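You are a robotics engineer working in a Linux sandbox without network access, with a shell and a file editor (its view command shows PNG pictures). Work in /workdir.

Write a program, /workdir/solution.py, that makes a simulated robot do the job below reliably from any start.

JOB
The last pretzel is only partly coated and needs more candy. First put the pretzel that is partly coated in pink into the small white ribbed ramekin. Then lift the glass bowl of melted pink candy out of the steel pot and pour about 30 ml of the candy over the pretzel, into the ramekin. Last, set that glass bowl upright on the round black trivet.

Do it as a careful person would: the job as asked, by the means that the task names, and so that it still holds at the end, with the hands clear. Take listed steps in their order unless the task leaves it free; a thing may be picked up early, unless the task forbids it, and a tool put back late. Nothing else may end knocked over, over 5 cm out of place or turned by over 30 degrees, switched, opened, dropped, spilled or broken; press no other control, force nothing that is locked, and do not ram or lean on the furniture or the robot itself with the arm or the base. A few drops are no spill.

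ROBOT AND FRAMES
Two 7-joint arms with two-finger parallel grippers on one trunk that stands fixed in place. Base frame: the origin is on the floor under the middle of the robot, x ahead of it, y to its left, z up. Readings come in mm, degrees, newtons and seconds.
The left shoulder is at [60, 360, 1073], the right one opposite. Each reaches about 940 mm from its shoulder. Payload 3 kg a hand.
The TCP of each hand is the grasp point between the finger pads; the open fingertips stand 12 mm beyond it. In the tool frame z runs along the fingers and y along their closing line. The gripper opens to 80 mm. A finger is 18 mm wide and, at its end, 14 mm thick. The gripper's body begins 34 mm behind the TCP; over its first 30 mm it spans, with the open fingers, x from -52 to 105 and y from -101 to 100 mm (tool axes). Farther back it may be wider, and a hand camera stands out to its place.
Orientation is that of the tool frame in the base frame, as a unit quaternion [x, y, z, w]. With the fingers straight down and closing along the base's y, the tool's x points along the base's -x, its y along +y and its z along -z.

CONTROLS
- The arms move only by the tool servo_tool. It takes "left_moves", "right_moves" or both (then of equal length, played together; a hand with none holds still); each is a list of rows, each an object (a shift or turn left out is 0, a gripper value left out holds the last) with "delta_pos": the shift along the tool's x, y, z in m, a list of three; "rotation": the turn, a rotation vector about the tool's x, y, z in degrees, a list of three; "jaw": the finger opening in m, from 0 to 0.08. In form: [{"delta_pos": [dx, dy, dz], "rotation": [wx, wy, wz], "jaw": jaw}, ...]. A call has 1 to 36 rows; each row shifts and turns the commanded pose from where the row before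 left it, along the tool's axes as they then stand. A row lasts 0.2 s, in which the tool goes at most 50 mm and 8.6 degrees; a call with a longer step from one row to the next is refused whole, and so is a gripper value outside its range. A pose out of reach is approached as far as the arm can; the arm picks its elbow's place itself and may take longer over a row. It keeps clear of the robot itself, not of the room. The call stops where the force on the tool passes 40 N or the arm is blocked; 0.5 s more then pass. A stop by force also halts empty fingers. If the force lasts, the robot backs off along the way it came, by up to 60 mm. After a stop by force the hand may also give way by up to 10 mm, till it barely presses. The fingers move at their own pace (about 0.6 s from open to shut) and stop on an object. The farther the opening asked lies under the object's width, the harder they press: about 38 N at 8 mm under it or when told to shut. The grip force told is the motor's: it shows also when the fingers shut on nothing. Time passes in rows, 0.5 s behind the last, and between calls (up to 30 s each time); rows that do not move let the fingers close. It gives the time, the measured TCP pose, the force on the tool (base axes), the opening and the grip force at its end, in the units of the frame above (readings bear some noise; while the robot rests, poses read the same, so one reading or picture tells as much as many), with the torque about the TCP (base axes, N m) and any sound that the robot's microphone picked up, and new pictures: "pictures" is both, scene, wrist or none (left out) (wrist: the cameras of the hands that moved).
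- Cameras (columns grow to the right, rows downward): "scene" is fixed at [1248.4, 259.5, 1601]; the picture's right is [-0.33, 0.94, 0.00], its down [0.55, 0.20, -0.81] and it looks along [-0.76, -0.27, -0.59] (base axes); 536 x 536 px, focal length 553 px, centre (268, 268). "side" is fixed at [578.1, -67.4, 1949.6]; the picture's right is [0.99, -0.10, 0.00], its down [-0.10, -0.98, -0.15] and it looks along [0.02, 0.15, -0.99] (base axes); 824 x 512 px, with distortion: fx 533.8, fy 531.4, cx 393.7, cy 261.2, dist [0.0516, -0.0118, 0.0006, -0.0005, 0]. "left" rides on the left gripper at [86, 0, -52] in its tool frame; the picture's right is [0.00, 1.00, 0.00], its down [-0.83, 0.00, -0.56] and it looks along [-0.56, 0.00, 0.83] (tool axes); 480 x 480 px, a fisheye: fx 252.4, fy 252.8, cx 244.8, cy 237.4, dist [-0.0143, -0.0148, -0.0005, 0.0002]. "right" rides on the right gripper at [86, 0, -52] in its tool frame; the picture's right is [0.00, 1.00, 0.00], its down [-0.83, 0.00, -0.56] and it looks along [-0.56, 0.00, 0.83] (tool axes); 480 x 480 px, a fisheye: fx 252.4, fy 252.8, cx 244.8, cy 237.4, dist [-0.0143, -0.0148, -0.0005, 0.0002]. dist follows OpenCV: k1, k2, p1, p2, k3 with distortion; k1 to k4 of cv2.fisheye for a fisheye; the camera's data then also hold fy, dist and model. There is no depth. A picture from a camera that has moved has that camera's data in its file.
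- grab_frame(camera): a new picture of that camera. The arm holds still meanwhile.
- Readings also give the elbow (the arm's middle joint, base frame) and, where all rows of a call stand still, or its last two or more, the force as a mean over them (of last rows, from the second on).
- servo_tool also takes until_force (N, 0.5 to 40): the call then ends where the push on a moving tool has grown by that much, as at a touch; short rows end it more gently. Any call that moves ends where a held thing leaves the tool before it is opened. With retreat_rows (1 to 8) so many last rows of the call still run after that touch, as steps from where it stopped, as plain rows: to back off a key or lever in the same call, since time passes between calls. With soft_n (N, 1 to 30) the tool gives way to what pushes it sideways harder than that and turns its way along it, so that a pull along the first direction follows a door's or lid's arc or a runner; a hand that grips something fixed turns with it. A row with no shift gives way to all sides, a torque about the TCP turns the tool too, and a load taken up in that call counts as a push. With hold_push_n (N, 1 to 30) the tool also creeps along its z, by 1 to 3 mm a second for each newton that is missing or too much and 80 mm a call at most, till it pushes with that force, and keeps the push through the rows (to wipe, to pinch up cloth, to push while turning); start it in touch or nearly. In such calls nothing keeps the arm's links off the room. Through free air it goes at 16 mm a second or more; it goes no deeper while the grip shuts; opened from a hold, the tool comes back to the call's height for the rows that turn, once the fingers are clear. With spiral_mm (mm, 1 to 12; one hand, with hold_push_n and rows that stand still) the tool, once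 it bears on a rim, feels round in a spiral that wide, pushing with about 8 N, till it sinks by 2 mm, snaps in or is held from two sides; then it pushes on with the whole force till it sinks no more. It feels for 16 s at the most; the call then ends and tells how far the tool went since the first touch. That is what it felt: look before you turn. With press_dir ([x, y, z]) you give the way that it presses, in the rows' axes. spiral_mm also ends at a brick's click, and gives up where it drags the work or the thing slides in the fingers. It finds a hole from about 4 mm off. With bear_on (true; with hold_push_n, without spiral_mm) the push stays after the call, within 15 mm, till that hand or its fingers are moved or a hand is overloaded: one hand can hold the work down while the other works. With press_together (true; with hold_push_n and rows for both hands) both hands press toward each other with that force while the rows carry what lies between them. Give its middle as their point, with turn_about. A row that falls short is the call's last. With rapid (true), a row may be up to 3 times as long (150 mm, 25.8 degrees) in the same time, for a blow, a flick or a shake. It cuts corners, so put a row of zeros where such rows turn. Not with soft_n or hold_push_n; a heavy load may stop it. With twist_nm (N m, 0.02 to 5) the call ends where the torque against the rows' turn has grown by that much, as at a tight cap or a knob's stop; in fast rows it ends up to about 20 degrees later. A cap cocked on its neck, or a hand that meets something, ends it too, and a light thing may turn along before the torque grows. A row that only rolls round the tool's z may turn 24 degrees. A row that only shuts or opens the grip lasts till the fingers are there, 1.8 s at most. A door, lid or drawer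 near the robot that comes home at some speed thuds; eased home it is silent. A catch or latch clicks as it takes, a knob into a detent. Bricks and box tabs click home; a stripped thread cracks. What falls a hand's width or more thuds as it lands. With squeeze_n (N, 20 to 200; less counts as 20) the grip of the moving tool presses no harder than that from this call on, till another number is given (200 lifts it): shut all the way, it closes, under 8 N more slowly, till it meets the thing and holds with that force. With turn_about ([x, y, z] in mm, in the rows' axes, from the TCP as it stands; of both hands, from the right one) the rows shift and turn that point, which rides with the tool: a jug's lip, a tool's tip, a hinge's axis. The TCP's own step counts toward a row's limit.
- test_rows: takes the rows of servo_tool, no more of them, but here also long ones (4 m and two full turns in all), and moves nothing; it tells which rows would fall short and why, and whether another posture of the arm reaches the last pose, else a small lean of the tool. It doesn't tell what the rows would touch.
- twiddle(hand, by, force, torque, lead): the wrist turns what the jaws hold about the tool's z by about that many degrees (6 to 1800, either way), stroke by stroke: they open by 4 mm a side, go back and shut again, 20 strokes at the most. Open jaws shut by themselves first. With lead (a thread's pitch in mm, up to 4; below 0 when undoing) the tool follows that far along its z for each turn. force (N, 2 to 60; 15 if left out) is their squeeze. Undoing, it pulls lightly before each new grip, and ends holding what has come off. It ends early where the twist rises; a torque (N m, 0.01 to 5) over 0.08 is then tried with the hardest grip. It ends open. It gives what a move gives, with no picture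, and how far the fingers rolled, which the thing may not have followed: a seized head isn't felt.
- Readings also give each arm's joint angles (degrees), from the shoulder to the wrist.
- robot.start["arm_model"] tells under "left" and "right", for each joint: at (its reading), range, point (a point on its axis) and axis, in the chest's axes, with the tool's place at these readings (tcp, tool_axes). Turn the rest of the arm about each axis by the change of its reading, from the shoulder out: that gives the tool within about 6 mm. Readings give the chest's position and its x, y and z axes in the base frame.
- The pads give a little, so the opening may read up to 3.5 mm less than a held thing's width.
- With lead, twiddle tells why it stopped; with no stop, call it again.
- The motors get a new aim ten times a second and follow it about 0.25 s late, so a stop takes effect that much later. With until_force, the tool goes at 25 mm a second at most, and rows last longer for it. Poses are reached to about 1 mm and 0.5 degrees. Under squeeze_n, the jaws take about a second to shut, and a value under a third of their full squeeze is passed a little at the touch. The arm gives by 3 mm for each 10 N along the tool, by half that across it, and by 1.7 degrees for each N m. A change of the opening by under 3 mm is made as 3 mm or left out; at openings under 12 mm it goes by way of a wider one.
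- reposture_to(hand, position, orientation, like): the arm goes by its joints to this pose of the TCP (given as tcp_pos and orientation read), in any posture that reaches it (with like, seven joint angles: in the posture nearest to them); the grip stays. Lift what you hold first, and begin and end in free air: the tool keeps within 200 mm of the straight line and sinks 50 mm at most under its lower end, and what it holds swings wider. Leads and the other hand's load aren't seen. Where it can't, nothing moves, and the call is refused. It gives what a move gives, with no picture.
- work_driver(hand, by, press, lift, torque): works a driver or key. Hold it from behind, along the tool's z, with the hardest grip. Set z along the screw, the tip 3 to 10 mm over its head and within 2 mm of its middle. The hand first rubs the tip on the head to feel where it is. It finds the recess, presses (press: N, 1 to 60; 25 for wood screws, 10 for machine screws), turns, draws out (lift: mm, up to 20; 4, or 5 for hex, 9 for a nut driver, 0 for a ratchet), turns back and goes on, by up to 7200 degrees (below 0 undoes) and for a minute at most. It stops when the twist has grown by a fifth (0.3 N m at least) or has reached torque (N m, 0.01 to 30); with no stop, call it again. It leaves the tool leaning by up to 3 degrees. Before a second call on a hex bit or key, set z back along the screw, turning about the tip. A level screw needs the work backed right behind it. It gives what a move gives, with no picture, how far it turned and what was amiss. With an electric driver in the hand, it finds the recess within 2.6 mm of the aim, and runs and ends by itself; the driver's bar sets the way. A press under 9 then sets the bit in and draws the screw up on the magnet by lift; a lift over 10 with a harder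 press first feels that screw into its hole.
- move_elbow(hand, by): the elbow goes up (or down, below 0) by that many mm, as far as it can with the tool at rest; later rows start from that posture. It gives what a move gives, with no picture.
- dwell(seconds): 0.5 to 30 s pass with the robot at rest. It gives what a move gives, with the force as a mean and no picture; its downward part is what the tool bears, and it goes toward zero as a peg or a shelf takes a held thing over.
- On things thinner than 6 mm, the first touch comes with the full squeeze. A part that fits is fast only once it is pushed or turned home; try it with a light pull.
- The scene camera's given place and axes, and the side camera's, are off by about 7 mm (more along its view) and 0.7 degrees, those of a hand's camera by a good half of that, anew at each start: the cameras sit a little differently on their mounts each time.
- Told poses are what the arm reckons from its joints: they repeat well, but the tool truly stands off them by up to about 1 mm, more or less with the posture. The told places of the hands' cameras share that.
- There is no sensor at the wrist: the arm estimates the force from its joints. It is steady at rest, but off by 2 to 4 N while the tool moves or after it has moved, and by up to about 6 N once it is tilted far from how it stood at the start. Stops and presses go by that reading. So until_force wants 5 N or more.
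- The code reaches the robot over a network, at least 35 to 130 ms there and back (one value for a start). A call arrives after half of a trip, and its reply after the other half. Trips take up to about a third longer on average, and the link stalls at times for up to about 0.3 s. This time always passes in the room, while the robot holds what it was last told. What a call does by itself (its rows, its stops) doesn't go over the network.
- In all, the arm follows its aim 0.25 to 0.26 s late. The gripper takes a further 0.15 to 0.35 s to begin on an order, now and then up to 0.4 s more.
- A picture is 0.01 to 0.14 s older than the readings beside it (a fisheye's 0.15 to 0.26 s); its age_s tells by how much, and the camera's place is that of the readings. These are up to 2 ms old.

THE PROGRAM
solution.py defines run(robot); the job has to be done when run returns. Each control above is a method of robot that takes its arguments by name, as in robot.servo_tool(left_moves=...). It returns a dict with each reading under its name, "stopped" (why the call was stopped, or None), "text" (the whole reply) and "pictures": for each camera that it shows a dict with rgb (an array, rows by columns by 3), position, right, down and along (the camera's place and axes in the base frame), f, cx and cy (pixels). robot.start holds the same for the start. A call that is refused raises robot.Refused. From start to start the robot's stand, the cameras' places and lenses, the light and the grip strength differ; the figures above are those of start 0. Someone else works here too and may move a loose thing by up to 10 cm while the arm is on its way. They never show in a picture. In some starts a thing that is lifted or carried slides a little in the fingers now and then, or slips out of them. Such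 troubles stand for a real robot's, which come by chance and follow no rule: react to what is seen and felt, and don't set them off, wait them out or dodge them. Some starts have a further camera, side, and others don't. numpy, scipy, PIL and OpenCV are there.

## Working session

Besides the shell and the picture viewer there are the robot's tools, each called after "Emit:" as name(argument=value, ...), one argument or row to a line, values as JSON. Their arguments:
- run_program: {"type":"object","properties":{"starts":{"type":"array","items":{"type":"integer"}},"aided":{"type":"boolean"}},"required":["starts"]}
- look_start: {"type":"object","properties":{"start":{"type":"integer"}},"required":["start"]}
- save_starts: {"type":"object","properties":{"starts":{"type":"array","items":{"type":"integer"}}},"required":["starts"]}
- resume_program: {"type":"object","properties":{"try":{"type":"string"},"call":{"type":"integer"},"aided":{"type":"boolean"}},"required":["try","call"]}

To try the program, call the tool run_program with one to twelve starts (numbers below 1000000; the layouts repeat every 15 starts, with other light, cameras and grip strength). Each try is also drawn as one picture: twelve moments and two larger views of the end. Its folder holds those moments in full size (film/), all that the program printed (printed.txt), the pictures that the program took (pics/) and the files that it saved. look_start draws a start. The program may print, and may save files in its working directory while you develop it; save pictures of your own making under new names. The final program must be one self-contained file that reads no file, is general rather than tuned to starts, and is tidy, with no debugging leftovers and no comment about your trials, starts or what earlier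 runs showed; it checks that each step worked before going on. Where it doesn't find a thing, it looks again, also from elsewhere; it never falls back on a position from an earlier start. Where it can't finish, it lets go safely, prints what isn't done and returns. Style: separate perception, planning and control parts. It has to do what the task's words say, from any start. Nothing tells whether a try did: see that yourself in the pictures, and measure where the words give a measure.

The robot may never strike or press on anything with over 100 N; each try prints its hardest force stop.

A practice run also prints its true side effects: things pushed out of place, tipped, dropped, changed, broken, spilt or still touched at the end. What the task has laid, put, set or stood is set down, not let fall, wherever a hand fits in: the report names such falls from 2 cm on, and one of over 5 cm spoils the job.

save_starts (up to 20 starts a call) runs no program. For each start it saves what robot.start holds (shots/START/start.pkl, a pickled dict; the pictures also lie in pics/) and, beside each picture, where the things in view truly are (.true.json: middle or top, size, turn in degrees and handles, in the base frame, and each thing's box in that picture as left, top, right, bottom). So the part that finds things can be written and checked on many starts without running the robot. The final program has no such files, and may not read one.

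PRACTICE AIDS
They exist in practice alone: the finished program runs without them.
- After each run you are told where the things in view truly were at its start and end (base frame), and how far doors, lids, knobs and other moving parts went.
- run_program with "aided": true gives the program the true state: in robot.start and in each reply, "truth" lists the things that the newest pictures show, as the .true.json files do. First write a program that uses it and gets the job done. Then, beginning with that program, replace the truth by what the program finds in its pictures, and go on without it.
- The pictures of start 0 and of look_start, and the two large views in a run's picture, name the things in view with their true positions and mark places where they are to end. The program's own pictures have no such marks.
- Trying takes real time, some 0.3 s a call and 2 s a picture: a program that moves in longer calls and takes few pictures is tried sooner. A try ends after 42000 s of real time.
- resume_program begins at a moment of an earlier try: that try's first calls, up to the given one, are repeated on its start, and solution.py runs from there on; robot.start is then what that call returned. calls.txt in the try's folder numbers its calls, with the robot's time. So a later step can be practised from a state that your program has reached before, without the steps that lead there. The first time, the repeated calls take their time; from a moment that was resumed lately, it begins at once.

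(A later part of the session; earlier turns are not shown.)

Emit:
run_program(
  starts=[0,2,3,5,7,9,13,19],
  aided=true,
)

```text
start 0: the program ran to its end; ended at 42 s after 27 calls; force stops 0; side effects: none; picture: runs/012_start0/film.png
truly, at the start (base frame, mm): pink dipped pretzel middle [660.0, -209.0, 937.0], turned -90.0 degrees; ramekin middle [750.0, -60.0, 938.0], turned -90.0 degrees; glass dipping bowl middle [690.0, 277.0, 1038.0], turned -90.0 degrees; trivet middle [660.0, -210.0, 924.0], turned -90.0 degrees; steamer insert middle [699.0, 280.0, 1025.0], turned -79.0 degrees; small glass bowl middle [668.0, 105.0, 934.0], turned -90.0 degrees; steel pot middle [698.0, 280.0, 988.0], turned -80.0 degrees; ribbed spoon middle [681.0, 20.0, 923.0], turned -6.0 degrees; parchment box lid middle [883.0, -237.0, 956.0], turned to -0.0 degrees (shut 0.0, open 150.0); kitchen scale middle [685.0, -565.0, 924.0], turned -90.0 degrees
truly, at the end (base frame, mm): pink dipped pretzel middle [750.0, -60.0, 928.0], turned -88.0 degrees; ramekin middle [750.0, -60.0, 938.0], turned -90.0 degrees; glass dipping bowl middle [690.0, 277.0, 1038.0], turned -90.0 degrees; trivet middle [660.0, -210.0, 924.0], turned -90.0 degrees; parchment sheet middle [741.0, 26.0, 918.0], its own corners [[589.0, 300.0, 915.0], [596.0, -271.0, 926.0], [888.0, -188.0, 953.0], [894.0, 300.0, 915.0]], 99% lying open; ribbed spoon middle [681.0, 20.0, 923.0], turned -6.0 degrees; small glass bowl middle [668.0, 105.0, 934.0], turned -90.0 degrees; parchment box lid middle [883.0, -237.0, 956.0], turned to -0.0 degrees (shut 0.0, open 150.0); spoon rest middle [970.0, 0.0, 929.0], turned 0.0 degrees; parchment paper box middle [883.0, -237.0,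 935.0], turned -143.0 degrees; candy-coated spoon middle [968.0, -7.0, 934.0], turned 1.0 degrees; steamer insert middle [699.0, 280.0, 1025.0], turned -79.0 degrees; steel pot middle [698.0, 280.0, 988.0], turned -80.0 degrees; kitchen towel middle [739.0, 395.0, 917.0], its own corners [[573.0, 566.0, 917.0], [619.0, 198.0, 917.0], [903.0, 224.0, 917.0], [865.0, 588.0, 917.0]], 100% lying open; dial middle [920.0, -430.0, 963.0], turned to 0.0 degrees (shut 0.0, open 355.0)
truly, parts that move: parchment box lid turns from 0 (shut) to 150 (open) degrees: -0 at the start, -0 to -0 on the way, -0 at the end; dial turns from 0 (shut) to 355 (open) degrees: 0 at the start, 0 to 0 on the way, 0 at the end

start 2: the program ran to its end; ended at 45 s after 27 calls; force stops 0; side effects: none; picture: runs/012_start2/film.png
truly, at the start (base frame, mm): pink dipped pretzel middle [610.0, -209.0, 937.0], turned -90.0 degrees; ramekin middle [700.0, -60.0, 938.0], turned -90.0 degrees; glass dipping bowl middle [640.0, 277.0, 1038.0], turned -90.0 degrees; trivet middle [610.0, -210.0, 924.0], turned -90.0 degrees; steamer insert middle [649.0, 280.0, 1025.0], turned -79.0 degrees; steel pot middle [648.0, 280.0, 988.0], turned -80.0 degrees; small glass bowl middle [618.0, 105.0, 934.0], turned -90.0 degrees; ribbed spoon middle [631.0, 20.0, 923.0], turned -6.0 degrees; parchment sheet middle [691.0, 26.0, 917.0], its own corners [[539.0, 300.0, 915.0], [546.0, -271.0, 926.0], [840.0, -190.0, 947.0], [844.0, 300.0, 915.0]], 99% lying open; kitchen towel middle [689.0, 395.0, 917.0], its own corners [[523.0, 566.0, 917.0], [569.0, 198.0, 917.0], [853.0, 224.0, 917.0], [815.0, 588.0, 917.0]], 100% lying open; parchment box lid middle [833.0, -237.0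, 956.0], turned to -0.0 degrees (shut 0.0, open 150.0)
truly, at the end (base frame, mm): pink dipped pretzel middle [700.0, -59.0, 928.0], turned -89.0 degrees; ramekin middle [700.0, -60.0, 938.0], turned -90.0 degrees; glass dipping bowl middle [640.0, 277.0, 1038.0], turned -90.0 degrees; trivet middle [610.0, -210.0, 924.0], turned -90.0 degrees; parchment sheet middle [691.0, 26.0, 918.0], its own corners [[539.0, 300.0, 915.0], [546.0, -271.0, 926.0], [838.0, -188.0, 953.0], [844.0, 300.0, 915.0]], 99% lying open; ribbed spoon middle [631.0, 20.0, 923.0], turned -6.0 degrees; small glass bowl middle [618.0, 105.0, 934.0], turned -90.0 degrees; spoon rest middle [920.0, 0.0, 929.0], turned 0.0 degrees; steamer insert middle [649.0, 280.0, 1025.0], turned -79.0 degrees; parchment box lid middle [833.0, -237.0, 956.0], turned to -0.0 degrees (shut 0.0, open 150.0); candy-coated spoon middle [918.0, -8.0, 934.0], turned 1.0 degrees; parchment paper box middle [833.0, -237.0, 935.0], turned -143.0 degrees; steel pot middle [648.0, 280.0, 988.0], turned -80.0 degrees; kitchen towel middle [689.0, 395.0, 917.0], its own corners [[523.0, 566.0, 917.0], [569.0, 198.0, 917.0], [853.0, 224.0, 917.0], [815.0, 588.0, 917.0]], 100% lying open; plain pretzel middle [924.0, 357.0, 945.0], turned -155.0 degrees
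truly, parts that move: parchment box lid turns from 0 (shut) to 150 (open) degrees: -0 at the start, -0 to -0 on the way, -0 at the end; dial turns from 0 (shut) to 355 (open) degrees: 0 at the start, 0 to 0 on the way, 0 at the end

start 3: the program ran to its end; ended at 42 s after 27 calls; force stops 0; side effects: none; picture: runs/012_start3/film.png
truly, at the start (base frame, mm): pink dipped pretzel middle [660.0, -209.0, 937.0], turned -90.0 degrees; ramekin middle [750.0, -60.0, 938.0], turned -90.0 degrees; glass dipping bowl middle [690.0, 277.0, 1038.0], turned -90.0 degrees; trivet middle [660.0, -210.0, 924.0], turned -90.0 degrees; steamer insert middle [699.0, 280.0, 1025.0], turned -79.0 degrees; steel pot middle [698.0, 280.0, 988.0], turned -80.0 degrees; small glass bowl middle [668.0, 105.0, 934.0], turned -90.0 degrees; ribbed spoon middle [681.0, 20.0, 923.0], turned -6.0 degrees
truly, at the end (base frame, mm): pink dipped pretzel middle [751.0, -59.0, 928.0], turned -89.0 degrees; ramekin middle [750.0, -60.0, 938.0], turned -90.0 degrees; glass dipping bowl middle [690.0, 277.0, 1038.0], turned -90.0 degrees; trivet middle [660.0, -210.0, 924.0], turned -90.0 degrees; parchment sheet middle [741.0, 26.0, 918.0], its own corners [[589.0, 300.0, 915.0], [596.0, -271.0, 926.0], [888.0, -188.0, 953.0], [894.0, 300.0, 915.0]], 99% lying open; ribbed spoon middle [681.0, 20.0, 923.0], turned -6.0 degrees; small glass bowl middle [668.0, 105.0, 934.0], turned -90.0 degrees; parchment box lid middle [883.0, -237.0, 956.0], turned to -0.0 degrees (shut 0.0, open 150.0); spoon rest middle [970.0, 0.0, 929.0], turned 0.0 degrees; parchment paper box middle [883.0, -237.0, 935.0], turned -143.0 degrees; candy-coated spoon middle [968.0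, -8.0, 934.0], turned 1.0 degrees; steamer insert middle [699.0, 280.0, 1025.0], turned -79.0 degrees; steel pot middle [698.0, 280.0, 988.0], turned -80.0 degrees; kitchen towel middle [739.0, 395.0, 917.0], its own corners [[573.0, 566.0, 917.0], [619.0, 198.0, 917.0], [903.0, 224.0, 917.0], [865.0, 588.0, 917.0]], 100% lying open
truly, parts that move: parchment box lid turns from 0 (shut) to 150 (open) degrees: -0 at the start, -0 to -0 on the way, -0 at the end; dial turns from 0 (shut) to 355 (open) degrees: 0 at the start, 0 to 0 on the way, 0 at the end

start 5: the program ran to its end; ended at 42 s after 27 calls; force stops 0; side effects: none; picture: runs/012_start5/film.png
truly, at the start (base frame, mm): pink dipped pretzel middle [610.0, -209.0, 937.0], turned -90.0 degrees; ramekin middle [700.0, -60.0, 938.0], turned -90.0 degrees; glass dipping bowl middle [640.0, 277.0, 1038.0], turned -90.0 degrees; trivet middle [610.0, -210.0, 924.0], turned -90.0 degrees; steamer insert middle [649.0, 280.0, 1025.0], turned -79.0 degrees; steel pot middle [648.0, 280.0, 988.0], turned -80.0 degrees; small glass bowl middle [618.0, 105.0, 934.0], turned -90.0 degrees; kitchen towel middle [689.0, 395.0, 917.0], its own corners [[523.0, 566.0, 917.0], [569.0, 198.0, 917.0], [853.0, 224.0, 917.0], [815.0, 588.0, 917.0]], 100% lying open; ribbed spoon middle [631.0, 20.0, 923.0], turned -6.0 degrees; parchment sheet middle [691.0, 26.0, 917.0], its own corners [[539.0, 300.0, 915.0], [546.0, -271.0, 926.0], [839.0, -190.0, 949.0], [844.0, 300.0, 915.0]], 99% lying open; parchment box lid middle [833.0, -237.0, 956.0], turned to -0.0 degrees (shut 0.0, open 150.0)
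truly, at the end (base frame, mm): pink dipped pretzel middle [700.0, -60.0, 928.0], turned -89.0 degrees; ramekin middle [700.0, -60.0, 938.0], turned -90.0 degrees; glass dipping bowl middle [640.0, 277.0, 1038.0], turned -90.0 degrees; trivet middle [610.0, -210.0, 924.0], turned -90.0 degrees; parchment sheet middle [691.0, 26.0, 918.0], its own corners [[539.0, 300.0, 915.0], [546.0, -271.0, 926.0], [838.0, -188.0, 953.0], [844.0, 300.0, 915.0]], 99% lying open; ribbed spoon middle [631.0, 20.0, 923.0], turned -6.0 degrees; small glass bowl middle [618.0, 105.0, 934.0], turned -90.0 degrees; spoon rest middle [920.0, 0.0, 929.0], turned 0.0 degrees; steamer insert middle [649.0, 280.0, 1025.0], turned -79.0 degrees; parchment box lid middle [833.0, -237.0, 956.0], turned to -0.0 degrees (shut 0.0, open 150.0); candy-coated spoon middle [918.0, -7.0, 934.0], turned 1.0 degrees; parchment paper box middle [833.0, -237.0, 935.0], turned -143.0 degrees; steel pot middle [648.0, 280.0, 988.0], turned -80.0 degrees; kitchen towel middle [689.0, 395.0, 917.0], its own corners [[523.0, 566.0, 917.0], [569.0, 198.0, 917.0], [853.0, 224.0, 917.0], [815.0, 588.0, 917.0]], 100% lying open; plain pretzel middle [924.0, 357.0, 945.0], turned -155.0 degrees
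truly, parts that move: parchment box lid turns from 0 (shut) to 150 (open) degrees: -0 at the start, -0 to -0 on the way, -0 at the end; dial turns from 0 (shut) to 355 (open) degrees: 0 at the start, 0 to 0 on the way, 0 at the end

start 7: the program ran to its end; ended at 45 s after 27 calls; force stops 0; side effects: none; picture: runs/012_start7/film.png
truly, at the start (base frame, mm): pink dipped pretzel middle [560.0, -209.0, 937.0], turned -90.0 degrees; ramekin middle [650.0, -60.0, 938.0], turned -90.0 degrees; glass dipping bowl middle [590.0, 277.0, 1038.0], turned -90.0 degrees; trivet middle [560.0, -210.0, 924.0], turned -90.0 degrees; steamer insert middle [599.0, 280.0, 1025.0], turned -79.0 degrees; steel pot middle [598.0, 280.0, 988.0], turned -80.0 degrees; small glass bowl middle [568.0, 105.0, 934.0], turned -90.0 degrees; ribbed spoon middle [581.0, 20.0, 923.0], turned -6.0 degrees; parchment sheet middle [641.0, 26.0, 917.0], its own corners [[489.0, 300.0, 915.0], [496.0, -271.0, 926.0], [790.0, -191.0, 946.0], [794.0, 300.0, 915.0]], 99% lying open; parchment box lid middle [783.0, -237.0, 956.0], turned to -0.0 degrees (shut 0.0, open 150.0); parchment paper box middle [783.0, -237.0, 935.0], turned -143.0 degrees; kitchen scale middle [585.0, -565.0, 924.0], turned -90.0 degrees; kitchen towel middle [639.0, 395.0, 917.0], its own corners [[473.0, 566.0, 917.0], [519.0, 198.0, 917.0], [803.0, 224.0, 917.0], [765.0, 588.0, 917.0]], 100% lying open
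truly, at the end (base frame, mm): pink dipped pretzel middle [650.0, -59.0, 928.0], turned -89.0 degrees; ramekin middle [650.0, -60.0, 938.0], turned -90.0 degrees; glass dipping bowl middle [590.0, 277.0, 1038.0], turned -90.0 degrees; trivet middle [560.0, -210.0, 924.0], turned -90.0 degrees; parchment sheet middle [641.0, 26.0, 918.0], its own corners [[489.0, 300.0, 915.0], [496.0, -271.0, 926.0], [788.0, -189.0, 952.0], [794.0, 300.0, 915.0]], 99% lying open; ribbed spoon middle [581.0, 20.0, 923.0], turned -6.0 degrees; small glass bowl middle [568.0, 105.0, 934.0], turned -90.0 degrees; steamer insert middle [599.0, 280.0, 1025.0], turned -79.0 degrees; spoon rest middle [870.0, 0.0, 929.0], turned 0.0 degrees; parchment box lid middle [783.0, -237.0, 956.0], turned to -0.0 degrees (shut 0.0, open 150.0); candy-coated spoon middle [868.0, -8.0, 934.0], turned 1.0 degrees; parchment paper box middle [783.0, -237.0, 935.0], turned -143.0 degrees; steel pot middle [598.0, 280.0, 988.0], turned -80.0 degrees; kitchen towel middle [639.0, 395.0, 917.0], its own corners [[473.0, 566.0, 917.0], [519.0, 198.0, 917.0], [803.0, 224.0, 917.0], [765.0, 588.0, 917.0]], 100% lying open; plain pretzel middle [874.0, 357.0, 945.0], turned -155.0 degrees
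truly, parts that move: parchment box lid turns from 0 (shut) to 150 (open) degrees: -0 at the start, -0 to -0 on the way, -0 at the end; dial turns from 0 (shut) to 355 (open) degrees: 0 at the start, 0 to 0 on the way, 0 at the end

start 9: the program ran to its end; ended at 42 s after 27 calls; force stops 0; side effects: none; picture: runs/012_start9/film.png
truly, at the start (base frame, mm): pink dipped pretzel middle [660.0, -209.0, 937.0], turned -90.0 degrees; ramekin middle [750.0, -60.0, 938.0], turned -90.0 degrees; glass dipping bowl middle [690.0, 277.0, 1038.0], turned -90.0 degrees; trivet middle [660.0, -210.0, 924.0], turned -90.0 degrees; steamer insert middle [699.0, 280.0, 1025.0], turned -80.0 degrees; steel pot middle [699.0, 279.0, 988.0], turned -80.0 degrees; small glass bowl middle [668.0, 105.0, 934.0], turned -90.0 degrees; ribbed spoon middle [681.0, 20.0, 923.0], turned -6.0 degrees; parchment sheet middle [741.0, 26.0, 918.0], its own corners [[589.0, 300.0, 915.0], [596.0, -272.0, 926.0], [888.0, -189.0, 952.0], [894.0, 300.0, 915.0]], 99% lying open; kitchen towel middle [739.0, 395.0, 917.0], its own corners [[573.0, 566.0, 917.0], [619.0, 198.0, 917.0], [903.0, 224.0, 917.0], [865.0, 588.0, 917.0]], 100% lying open; plain pretzel middle [975.0, 357.0, 945.0], turned -155.0 degrees
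truly, at the end (base frame, mm): pink dipped pretzel middle [750.0, -59.0, 928.0], turned -88.0 degrees; ramekin middle [750.0, -60.0, 938.0], turned -90.0 degrees; glass dipping bowl middle [690.0, 277.0, 1038.0], turned -90.0 degrees; trivet middle [660.0, -210.0, 924.0], turned -90.0 degrees; parchment sheet middle [741.0, 26.0, 918.0], its own corners [[589.0, 300.0, 915.0], [596.0, -272.0, 926.0], [888.0, -188.0, 953.0], [894.0, 300.0, 915.0]], 99% lying open; ribbed spoon middle [681.0, 20.0, 923.0], turned -6.0 degrees; small glass bowl middle [668.0, 105.0, 934.0], turned -90.0 degrees; parchment box lid middle [883.0, -237.0, 956.0], turned to -0.0 degrees (shut 0.0, open 150.0); spoon rest middle [970.0, 0.0, 929.0], turned 0.0 degrees; parchment paper box middle [883.0, -237.0, 935.0], turned -143.0 degrees; candy-coated spoon middle [968.0, -8.0, 934.0], turned 1.0 degrees; steamer insert middle [699.0, 280.0, 1025.0], turned -80.0 degrees; steel pot middle [699.0, 279.0, 988.0], turned -80.0 degrees; kitchen towel middle [739.0, 395.0, 917.0], its own corners [[573.0, 566.0, 917.0], [619.0, 198.0, 917.0], [903.0, 224.0, 917.0], [865.0, 588.0, 917.0]], 100% lying open; dial middle [920.0, -430.0, 963.0], turned to 0.0 degrees (shut 0.0, open 355.0)
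truly, parts that move: parchment box lid turns from 0 (shut) to 150 (open) degrees: -0 at the start, -0 to -0 on the way, -0 at the end; dial turns from 0 (shut) to 355 (open) degrees: 0 at the start, 0 to 0 on the way, 0 at the end

start 13: the program ran to its end; ended at 42 s after 27 calls; force stops 0; side effects: none; picture: runs/012_start13/film.png
truly, at the start (base frame, mm): pink dipped pretzel middle [610.0, -209.0, 937.0], turned -90.0 degrees; ramekin middle [700.0, -60.0, 938.0], turned -90.0 degrees; glass dipping bowl middle [640.0, 277.0, 1038.0], turned -90.0 degrees; trivet middle [610.0, -210.0, 924.0], turned -90.0 degrees; steamer insert middle [649.0, 280.0, 1025.0], turned -79.0 degrees; small glass bowl middle [618.0, 105.0, 934.0], turned -90.0 degrees; steel pot middle [648.0, 280.0, 988.0], turned -80.0 degrees; ribbed spoon middle [631.0, 20.0, 923.0], turned -6.0 degrees; parchment sheet middle [691.0, 26.0, 917.0], its own corners [[539.0, 300.0, 915.0], [546.0, -271.0, 926.0], [839.0, -190.0, 948.0], [844.0, 300.0, 915.0]], 99% lying open
truly, at the end (base frame, mm): pink dipped pretzel middle [699.0, -58.0, 928.0], turned -88.0 degrees; ramekin middle [700.0, -60.0, 938.0], turned -90.0 degrees; glass dipping bowl middle [640.0, 277.0, 1038.0], turned -90.0 degrees; trivet middle [610.0, -210.0, 924.0], turned -90.0 degrees; parchment sheet middle [691.0, 26.0, 918.0], its own corners [[539.0, 300.0, 915.0], [546.0, -271.0, 926.0], [838.0, -188.0, 953.0], [844.0, 300.0, 915.0]], 99% lying open; ribbed spoon middle [631.0, 20.0, 923.0], turned -6.0 degrees; small glass bowl middle [618.0, 105.0, 934.0], turned -90.0 degrees; spoon rest middle [920.0, 0.0, 929.0], turned 0.0 degrees; steamer insert middle [649.0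, 280.0, 1025.0], turned -79.0 degrees; parchment box lid middle [833.0, -237.0, 956.0], turned to -0.0 degrees (shut 0.0, open 150.0); candy-coated spoon middle [918.0, -8.0, 934.0], turned 1.0 degrees; parchment paper box middle [833.0, -237.0, 935.0], turned -143.0 degrees; steel pot middle [648.0, 280.0, 988.0], turned -80.0 degrees; kitchen towel middle [689.0, 395.0, 917.0], its own corners [[523.0, 566.0, 917.0], [569.0, 198.0, 917.0], [853.0, 224.0, 917.0], [815.0, 588.0, 917.0]], 100% lying open; plain pretzel middle [924.0, 357.0, 945.0], turned -155.0 degrees
truly, parts that move: parchment box lid turns from 0 (shut) to 150 (open) degrees: -0 at the start, -0 to -0 on the way, -0 at the end; dial turns from 0 (shut) to 355 (open) degrees: 0 at the start, 0 to 0 on the way, 0 at the end

start 19: the program ran to its end; ended at 45 s after 27 calls; force stops 0; side effects: none; picture: runs/012_start19/film.png
truly, at the start (base frame, mm): pink dipped pretzel middle [560.0, -209.0, 937.0], turned -90.0 degrees; ramekin middle [650.0, -60.0, 938.0], turned -90.0 degrees; glass dipping bowl middle [590.0, 277.0, 1038.0], turned -90.0 degrees; trivet middle [560.0, -210.0, 924.0], turned -90.0 degrees; steamer insert middle [599.0, 280.0, 1025.0], turned -79.0 degrees; steel pot middle [598.0, 280.0, 988.0], turned -80.0 degrees; small glass bowl middle [568.0, 105.0, 934.0], turned -90.0 degrees; ribbed spoon middle [581.0, 20.0, 923.0], turned -6.0 degrees; parchment sheet middle [641.0, 26.0, 917.0], its own corners [[489.0, 300.0, 915.0], [496.0, -271.0, 926.0], [790.0, -192.0, 946.0], [794.0, 300.0, 915.0]], 99% lying open; kitchen towel middle [639.0, 395.0, 917.0], its own corners [[473.0, 566.0, 917.0], [519.0, 198.0, 917.0], [803.0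, 224.0, 917.0], [765.0, 588.0, 917.0]], 100% lying open; parchment box lid middle [783.0, -237.0, 956.0], turned to -0.0 degrees (shut 0.0, open 150.0); kitchen scale middle [585.0, -565.0, 924.0], turned -90.0 degrees; parchment paper box middle [783.0, -237.0, 935.0], turned -143.0 degrees; dial middle [820.0, -430.0, 963.0], turned to 0.0 degrees (shut 0.0, open 355.0); kitchen scale tare button middle [499.0, -620.0, 934.0], slid to -0.0 (shut 0.0, open 2.0); kitchen timer middle [820.0, -430.0, 932.0], turned -105.0 degrees
truly, at the end (base frame, mm): pink dipped pretzel middle [653.0, -61.0, 928.0], turned -89.0 degrees; ramekin middle [651.0, -60.0, 938.0], turned -90.0 degrees; glass dipping bowl middle [590.0, 277.0, 1038.0], turned -90.0 degrees; trivet middle [560.0, -210.0, 924.0], turned -90.0 degrees; parchment sheet middle [641.0, 26.0, 918.0], its own corners [[489.0, 300.0, 915.0], [496.0, -271.0, 926.0], [788.0, -188.0, 953.0], [794.0, 300.0, 915.0]], 99% lying open; ribbed spoon middle [581.0, 20.0, 923.0], turned -6.0 degrees; small glass bowl middle [568.0, 105.0, 934.0], turned -90.0 degrees; steamer insert middle [599.0, 280.0, 1025.0], turned -79.0 degrees; spoon rest middle [870.0, 0.0, 929.0], turned 0.0 degrees; parchment box lid middle [783.0, -237.0, 956.0], turned to -0.0 degrees (shut 0.0, open 150.0); candy-coated spoon middle [868.0, -8.0, 934.0], turned 1.0 degrees; parchment paper box middle [783.0, -237.0, 935.0], turned -143.0 degrees; steel pot middle [598.0, 280.0, 988.0], turned -80.0 degrees; kitchen towel middle [639.0, 395.0, 917.0], its own corners [[473.0, 566.0, 917.0], [519.0, 198.0, 917.0], [803.0, 224.0, 917.0], [765.0, 588.0, 917.0]], 100% lying open; plain pretzel middle [874.0, 357.0, 945.0], turned -155.0 degrees
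truly, parts that move: parchment box lid turns from 0 (shut) to 150 (open) degrees: -0 at the start, -0 to -0 on the way, -0 at the end; dial turns from 0 (shut) to 355 (open) degrees: 0 at the start, 0 to 0 on the way, 0 at the end; kitchen scale tare button slides from 0 (shut) to 2 (open) mm: -0 at the start, -0 to -0 on the way, -0 at the end
```

```bash
cd /workdir; ls; ls dev runs; cat dev/base.py; cat dev/cam.py; cat dev/t.py
```

```text
__pycache__
dev
pics
runs
shots
solution.py
start0
summ.py
v
dev:
base.py
cam.py
e1.py
e10.py
e2.py
e3.py
e4.py
e5.py
e6.py
e7.py
e8.py
e9.py
lg.sh
mont.py
pz.py
t.py

runs:
002_start1
003_start1
004_start1
005_start1
005_start10
005_start16
005_start4
006_start1
007_start1
008_start1
009_start1
010_start1
011_start1
012_start0
012_start13
012_start19
012_start2
012_start3
012_start5
012_start7
012_start9
import numpy as np, cv2, pickle
from scipy.spatial.transform import Rotation as Rot

CAM_IN_TOOL = np.array([86., 0., -52.])
DOWN = np.array([[-1., 0, 0], [0, 1, 0], [0, 0, -1]])

def unit(v):
    v = np.asarray(v, float); return v / np.linalg.norm(v)
def rot(axis, deg):
    return Rot.from_rotvec(unit(axis) * np.radians(deg)).as_matrix()
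def rz(d): return rot([0,0,1], d)

class Arm:
    def __init__(s, robot, side, state):
        s.robot, s.side, s.state = robot, side, state
    @property
    def pos(s): return np.array(s.state[s.side + '_tcp_pos'], float)
    @property
    def R(s): return Rot.from_quat(s.state[s.side + '_orientation']).as_matrix()
    def rows(s, poses, jaw=None, step=40., turn=7., start=None):
        p, R = start or (s.pos, s.R)
        out = []
        for q, Q in poses:
            q = np.asarray(q, float)
            rv = Rot.from_matrix(R.T @ Q).as_rotvec()
            n = max(1, int(np.ceil(np.linalg.norm(q - p) / step)), int(np.ceil(np.degrees(np.linalg.norm(rv)) / turn)))
            d = (q - p) / n
            for i in range(n):
                row = {'delta_pos': (R.T @ d / 1000).tolist(), 'rotation': np.degrees(rv / n).tolist()}
                if jaw is not None: row['jaw'] = jaw / 1000
                out.append(row)
                R = R @ Rot.from_rotvec(rv / n).as_matrix()
            p = q
        return out
    def play(s, rows, **kw):
        for i in range(0, len(rows), 36):
            k = dict(kw)
            if i + 36 < len(rows): k.pop('pictures', None)
            r = s.robot.servo_tool(**{s.side + '_moves': rows[i:i + 36]}, **k)
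            s.state.update({a: b for a, b in r.items()})
            if r['stopped']:
                print('STOPPED', r['stopped']); break
        return r
    def go(s, p, R=None, jaw=None, step=40., turn=7., **kw):
        R = s.R if R is None else R
        r = s.play(s.rows([(p, R)], jaw, step, turn), **kw)
        print(s.side, 'go', np.round(p,1), '->', s.pos, 'rot err %.2f' % np.degrees(Rot.from_matrix(s.R.T @ R).magnitude()), 'F', r[s.side+'_wrist_force'], 'T', r[s.side+'_wrist_torque'], 'gap', r[s.side+'_finger_gap'], r[s.side+'_gripper_force'], 'J', r[s.side+'_joint angles'], 't', r['time_s'])
        return r
    def jaw(s, w, n=1, **kw):
        return s.play([{'jaw': w / 1000}] * n, **kw)

def truth(r):
    return {t['name']: t for t in r.get('truth', [])}

_n = [0]
def keep(r, tag):
    for c, p in r['pictures'].items():
        pickle.dump(dict(p, truth=r.get('truth')), open('k_%s_%s.pkl' % (tag, c), 'wb'))

CAM_AXES = np.array([[0, 1, 0], [-0.8263, 0, -0.5632], [-0.5632, 0, 0.8263]])  # right, down, along in the tool
def view_pose(eye, target, down=(0, 0, -1), above=0.0):
    """Tool pose with the camera at eye; the target appears `above` degrees above the picture's middle."""
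    a = unit(np.asarray(target, float) - eye)
    d = unit(np.asarray(down, float) - np.dot(down, a) * a)
    r = np.cross(d, a)
    s, c = np.sin(np.radians(above)), np.cos(np.radians(above))
    a, d = c * a + s * d, c * d - s * a
    R = np.array([r, d, a]).T @ CAM_AXES
    R = Rot.from_matrix(R).as_matrix()
    return np.asarray(eye, float) - R @ CAM_IN_TOOL, R

def snap(arm, tag):
    r = arm.play([{}, {}], pictures='wrist'); keep(r, tag); return r
def show(r, *names):
    T = truth(r)
    for n in names:
        if n in T: print('   TRUTH', {k: v for k, v in T[n].items() if k not in ('box', 'size')})

_log = open('log.txt', 'w') if 'NOLOG' not in globals() else None
def _print(*a):
    _log.write(' '.join(str(x) for x in a) + '\n'); _log.flush()
def hz(az): return np.array([np.cos(np.radians(az)), np.sin(np.radians(az)), 0.])
UP = np.array([0., 0, 1])
if _log: print = _print

def weigh(R, k, scale):
    """practice only: carry the ramekin to the kitchen scale and read it"""
    Q = DOWN
    g = np.array([k[0], k[1] - 42, 953.])
    R.go(g + [0, 0, 110], Q, jaw=22); R.go(g + [0, 0, 30], Q); R.go(g, Q, step=8)
    R.jaw(0, squeeze_n=200); R.go(g + [0, 0, 70], Q, step=15)
    h = np.array([scale[0] + 15, scale[1] - 42, 953. + 19])
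    R.go(h + [0, 0, 50], Q, step=25); R.go(h, Q, step=8); R.jaw(22); R.go(h + [0, 0, 60], Q)
    c = np.array([scale[0] - 60, scale[1], 933.])
    R.go(*view_pose(c + [-60, 0, 150], c, down=(1, 0, 0), above=10)); return snap(R, 'scale')
class Camera:
    """A picture with its lens: maps between pixels and the base frame."""
    def __init__(self, pic):
        self.rgb = np.asarray(pic['rgb'])
        self.pos = np.array(pic['position'], float)
        self.axes = np.array([pic['right'], pic['down'], pic['along']], float)
        self.f = np.array([pic['f'], pic.get('fy', pic['f'])], float)
        self.c = np.array([pic['cx'], pic['cy']], float)
        self.model = pic.get('model')
        self.dist = np.array(pic.get('dist', np.zeros(5)), float)

    def project(self, pts):
        q = (np.asarray(pts, float) - self.pos) @ self.axes.T
        x, y, z = q[..., 0], q[..., 1], q[..., 2]
        k = self.dist
        if self.model == 'fisheye':
            r = np.hypot(x, y) + 1e-9
            t = np.arctan2(r, z); t2 = t * t
            s = t * (1 + t2 * (k[0] + t2 * (k[1] + t2 * (k[2] + t2 * k[3])))) / r
            u, v = x * s, y * s
        else:
            z = np.maximum(z, 1e-3); x, y = x / z, y / z
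            r2 = np.minimum(x * x + y * y, 2.0)
            s = 1 + r2 * (k[0] + r2 * (k[1] + r2 * k[4]))
            u = x * s + 2 * k[2] * x * y + k[3] * (r2 + 2 * x * x)
            v = y * s + k[2] * (r2 + 2 * y * y) + 2 * k[3] * x * y
        return np.stack([u, v], -1) * self.f + self.c

    def rays(self, px):
        px = np.asarray(px, float)
        n = (px - self.c) / self.f
        k = self.dist
        if self.model == 'fisheye':
            d = np.linalg.norm(n, axis=-1) + 1e-9
            t = d.copy()
            for _ in range(12):
                t2 = t * t
                t = d / (1 + t2 * (k[0] + t2 * (k[1] + t2 * (k[2] + t2 * k[3]))))
            q = np.concatenate([n * (np.sin(t) / d)[..., None], np.cos(t)[..., None]], -1)
        else:
            m = n.copy()
            for _ in range(8):
                r2 = (m * m).sum(-1, keepdims=True)
                m = n / (1 + r2 * (k[0] + r2 * (k[1] + r2 * k[4])))
            q = np.concatenate([m, np.ones_like(m[..., :1])], -1)
            q /= np.linalg.norm(q, axis=-1, keepdims=True)
        return q @ self.axes

    def on_level(self, px, z):
        d = self.rays(px)
        return self.pos + d * ((z - self.pos[2]) / d[..., 2])[..., None]
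NOLOG=1
import sys; sys.path.insert(0,'/workdir/dev')
exec(open('/workdir/dev/base.py').read()); exec(open('/workdir/dev/cam.py').read())
from PIL import Image
import json, glob
def load(f):
    if f.endswith('.pkl'): return Camera(pickle.load(open(f,'rb')))
    d=json.load(open(f[:-4]+'.json')); d['rgb']=np.array(Image.open(f).convert('RGB')); return Camera(d)
def circ(c,r,n=200):
    a=np.linspace(0,2*np.pi,n); return np.array(c,float)+np.stack([r*np.cos(a),r*np.sin(a),0*a],1)
def draw(cam, curves, sc=3, crop=None):
    im=cv2.resize(cam.rgb,None,fx=sc,fy=sc,interpolation=cv2.INTER_CUBIC)
    for pts,col in curves:
        for p in (cam.project(pts)+0.5)*sc-0.5: cv2.circle(im,(int(round(p[0])),int(round(p[1]))),1,col,-1)
    if crop: im=im[crop[1]*sc:crop[3]*sc,crop[0]*sc:crop[2]*sc]
    return im
def grid(ims, cols, out):
    h=max(i.shape[0] for i in ims); w=max(i.shape[1] for i in ims)
    W=np.zeros((h*((len(ims)+cols-1)//cols),w*cols,3),np.uint8)
    for k,i in enumerate(ims):
        if i.ndim==2: i=np.dstack([i]*3)
        W[(k//cols)*h:(k//cols)*h+i.shape[0],(k%cols)*w:(k%cols)*w+i.shape[1]]=i
    Image.fromarray(W).save(out)
```

```bash
cd /workdir; cat dev/e10.py; echo ------; cat dev/e8.py; ls runs/012_start0; nproc; free -g
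```

```text
def both(L, R, pl, pr, tag):
    a, b = L.rows([pl], step=45, turn=8), R.rows([pr], step=45, turn=8)
    n = max(len(a), len(b)) + 2
    a, b = a + [{}] * (n - len(a)), b + [{}] * (n - len(b))
    r = L.robot.servo_tool(left_moves=a, right_moves=b, pictures='wrist'); L.state.update(r); keep(r, tag)
    print(tag, L.pos, R.pos, r['stopped'], r['left_joint angles'], r['right_joint angles'])
def run(robot):
    st = dict(robot.start); keep(st, 'c0')
    L, R = Arm(robot, 'left', st), Arm(robot, 'right', st)
    T = truth(robot.start)
    b = np.array(T['glass dipping bowl']['centre']); k = np.array(T['ramekin']['centre']); pz = np.array(T['pink dipped pretzel']['centre'])
    for i, (x, z, yaw, tilt) in enumerate([(540, 1220, 0, 20), (620, 1200, 90, 0), (620, 1210, 175, 25)]):
        both(L, R, ([x, 250, z], rz(-yaw) @ rot([0, 1, 0], tilt) @ DOWN), ([x, -210, z - 40], rz(yaw) @ rot([0, 1, 0], tilt) @ DOWN), 'c%d' % (i + 1))
    for i, (off, z) in enumerate([(0, 1240), (55, 1220)]):
        L.go(*view_pose([b[0] + off, b[1], z], [b[0], b[1], 1040], down=(-1, 0, 0), above=10)); snap(L, 'b%d' % i)
    L.go([500, 300, 1250], rz(-170) @ DOWN)
    Q = rz(90) @ DOWN
    R.go(*view_pose([pz[0], pz[1] - 30, 1110], pz, down=(0, 1, 0), above=10)); r = snap(R, 'p0'); show(r, 'pink dipped pretzel', 'ramekin', 'trivet')
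    R.go(*view_pose([k[0], k[1] - 20, 1130], k, down=(0, 1, 0), above=15)); r = snap(R, 'r0'); show(r, 'pink dipped pretzel', 'ramekin', 'trivet')
    T.update(truth(r)); pz = np.array(T['pink dipped pretzel']['centre'])
    R.go([pz[0], pz[1], 1000], Q, jaw=56); r = snap(R, 'p1'); show(r, 'pink dipped pretzel', 'ramekin', 'trivet')
    T.update(truth(r)); pz = np.array(T['pink dipped pretzel']['centre'])
    R.go([pz[0], pz[1], pz[2] + 10], Q, step=10); r = snap(R, 'p2'); show(r, 'pink dipped pretzel')
    r = R.jaw(0, squeeze_n=20)
    R.go([pz[0], pz[1], 1030], Q, step=20); r = snap(R, 'p3'); show(r, 'pink dipped pretzel', 'ramekin')
    T.update(truth(r)); k = np.array(T['ramekin']['centre'])
    R.go([k[0], k[1], 1030], Q); r = snap(R, 'p4'); show(r, 'pink dipped pretzel', 'ramekin')
    T.update(truth(r)); k = np.array(T['ramekin']['centre'])
    R.go([k[0], k[1], 990], Q)
    r = R.go([k[0], k[1], 949], Q, step=8)
    R.jaw(r['right_finger_gap'] + 5)
    R.go([k[0], k[1], 1040], Q, step=15)
    R.go(*view_pose([k[0], k[1] - 20, 1130], k, down=(0, 1, 0), above=15)); r = snap(R, 'r1'); show(r, 'pink dipped pretzel', 'ramekin', 'trivet')
------
def run(robot):
    st = dict(robot.start)
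    L, R = Arm(robot, 'left', st), Arm(robot, 'right', st)
    k = np.array([651, -59, 938.])
    Q = rz(240) @ DOWN
    C = Q.T @ np.array([592 - 531.9, 277 - 311., 1076 - 1060.1])
    sag = rot([1, 0, 0], 7); S = sag @ Q.T; C = sag @ C
    d = hz(240)
    def pose(tilt, lip):
        B = rot(np.cross(UP, d), tilt)
        centre = lip - B @ (66 * d)
        Rt = B @ S.T
        return centre - Rt @ C, Rt
    lip = np.array([k[0], k[1], 1040.]) - 10 * d
    L.go(*pose(35, lip), step=5, turn=3); r = snap(R, 'i0'); r = snap(R, 'i1')
    lip[2] = 1052
    L.go(*pose(2, lip), step=5, turn=4); r = snap(R, 'i2'); show(r, 'glass dipping bowl')
    robot.dwell(seconds=3); r = snap(R, 'i3')
    robot.dwell(seconds=6); r = snap(R, 'i4')
    L.go(L.pos + [0, 0, 30]); L.go(L.pos + [0, 60, 0], step=20)
    c = np.array([k[0], k[1], 935.])
    for i, (el, az, dist) in enumerate([(80, 262, 170), (45, 262, 190), (45, 200, 190)]):
        e = np.radians(el)
        R.go(*view_pose(c + dist * (np.cos(e) * hz(az) + np.sin(e) * UP), c, down=hz(az) * np.sin(e) - UP * np.cos(e), above=8)); r = snap(R, 'j%d' % i)
    R.go(R.pos + [0, -50, 60])
    weigh(R, k, [585, -565])
calls.txt
film
film.png
k_b0_left.pkl
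k_b1_left.pkl
k_c0_left.pkl
k_c0_right.pkl
k_c0_scene.pkl
k_c0_side.pkl
k_c1_left.pkl
k_c1_right.pkl
k_c2_left.pkl
k_c2_right.pkl
k_c3_left.pkl
k_c3_right.pkl
k_p0_right.pkl
k_p1_right.pkl
k_p2_right.pkl
k_p3_right.pkl
k_p4_right.pkl
k_r0_right.pkl
k_r1_right.pkl
log.txt
pics
printed.txt
solution.py
2
               total        used        free      shared  buff/cache   available
Mem:               3           0           3           0           0           3
Swap:              0           0           0
```

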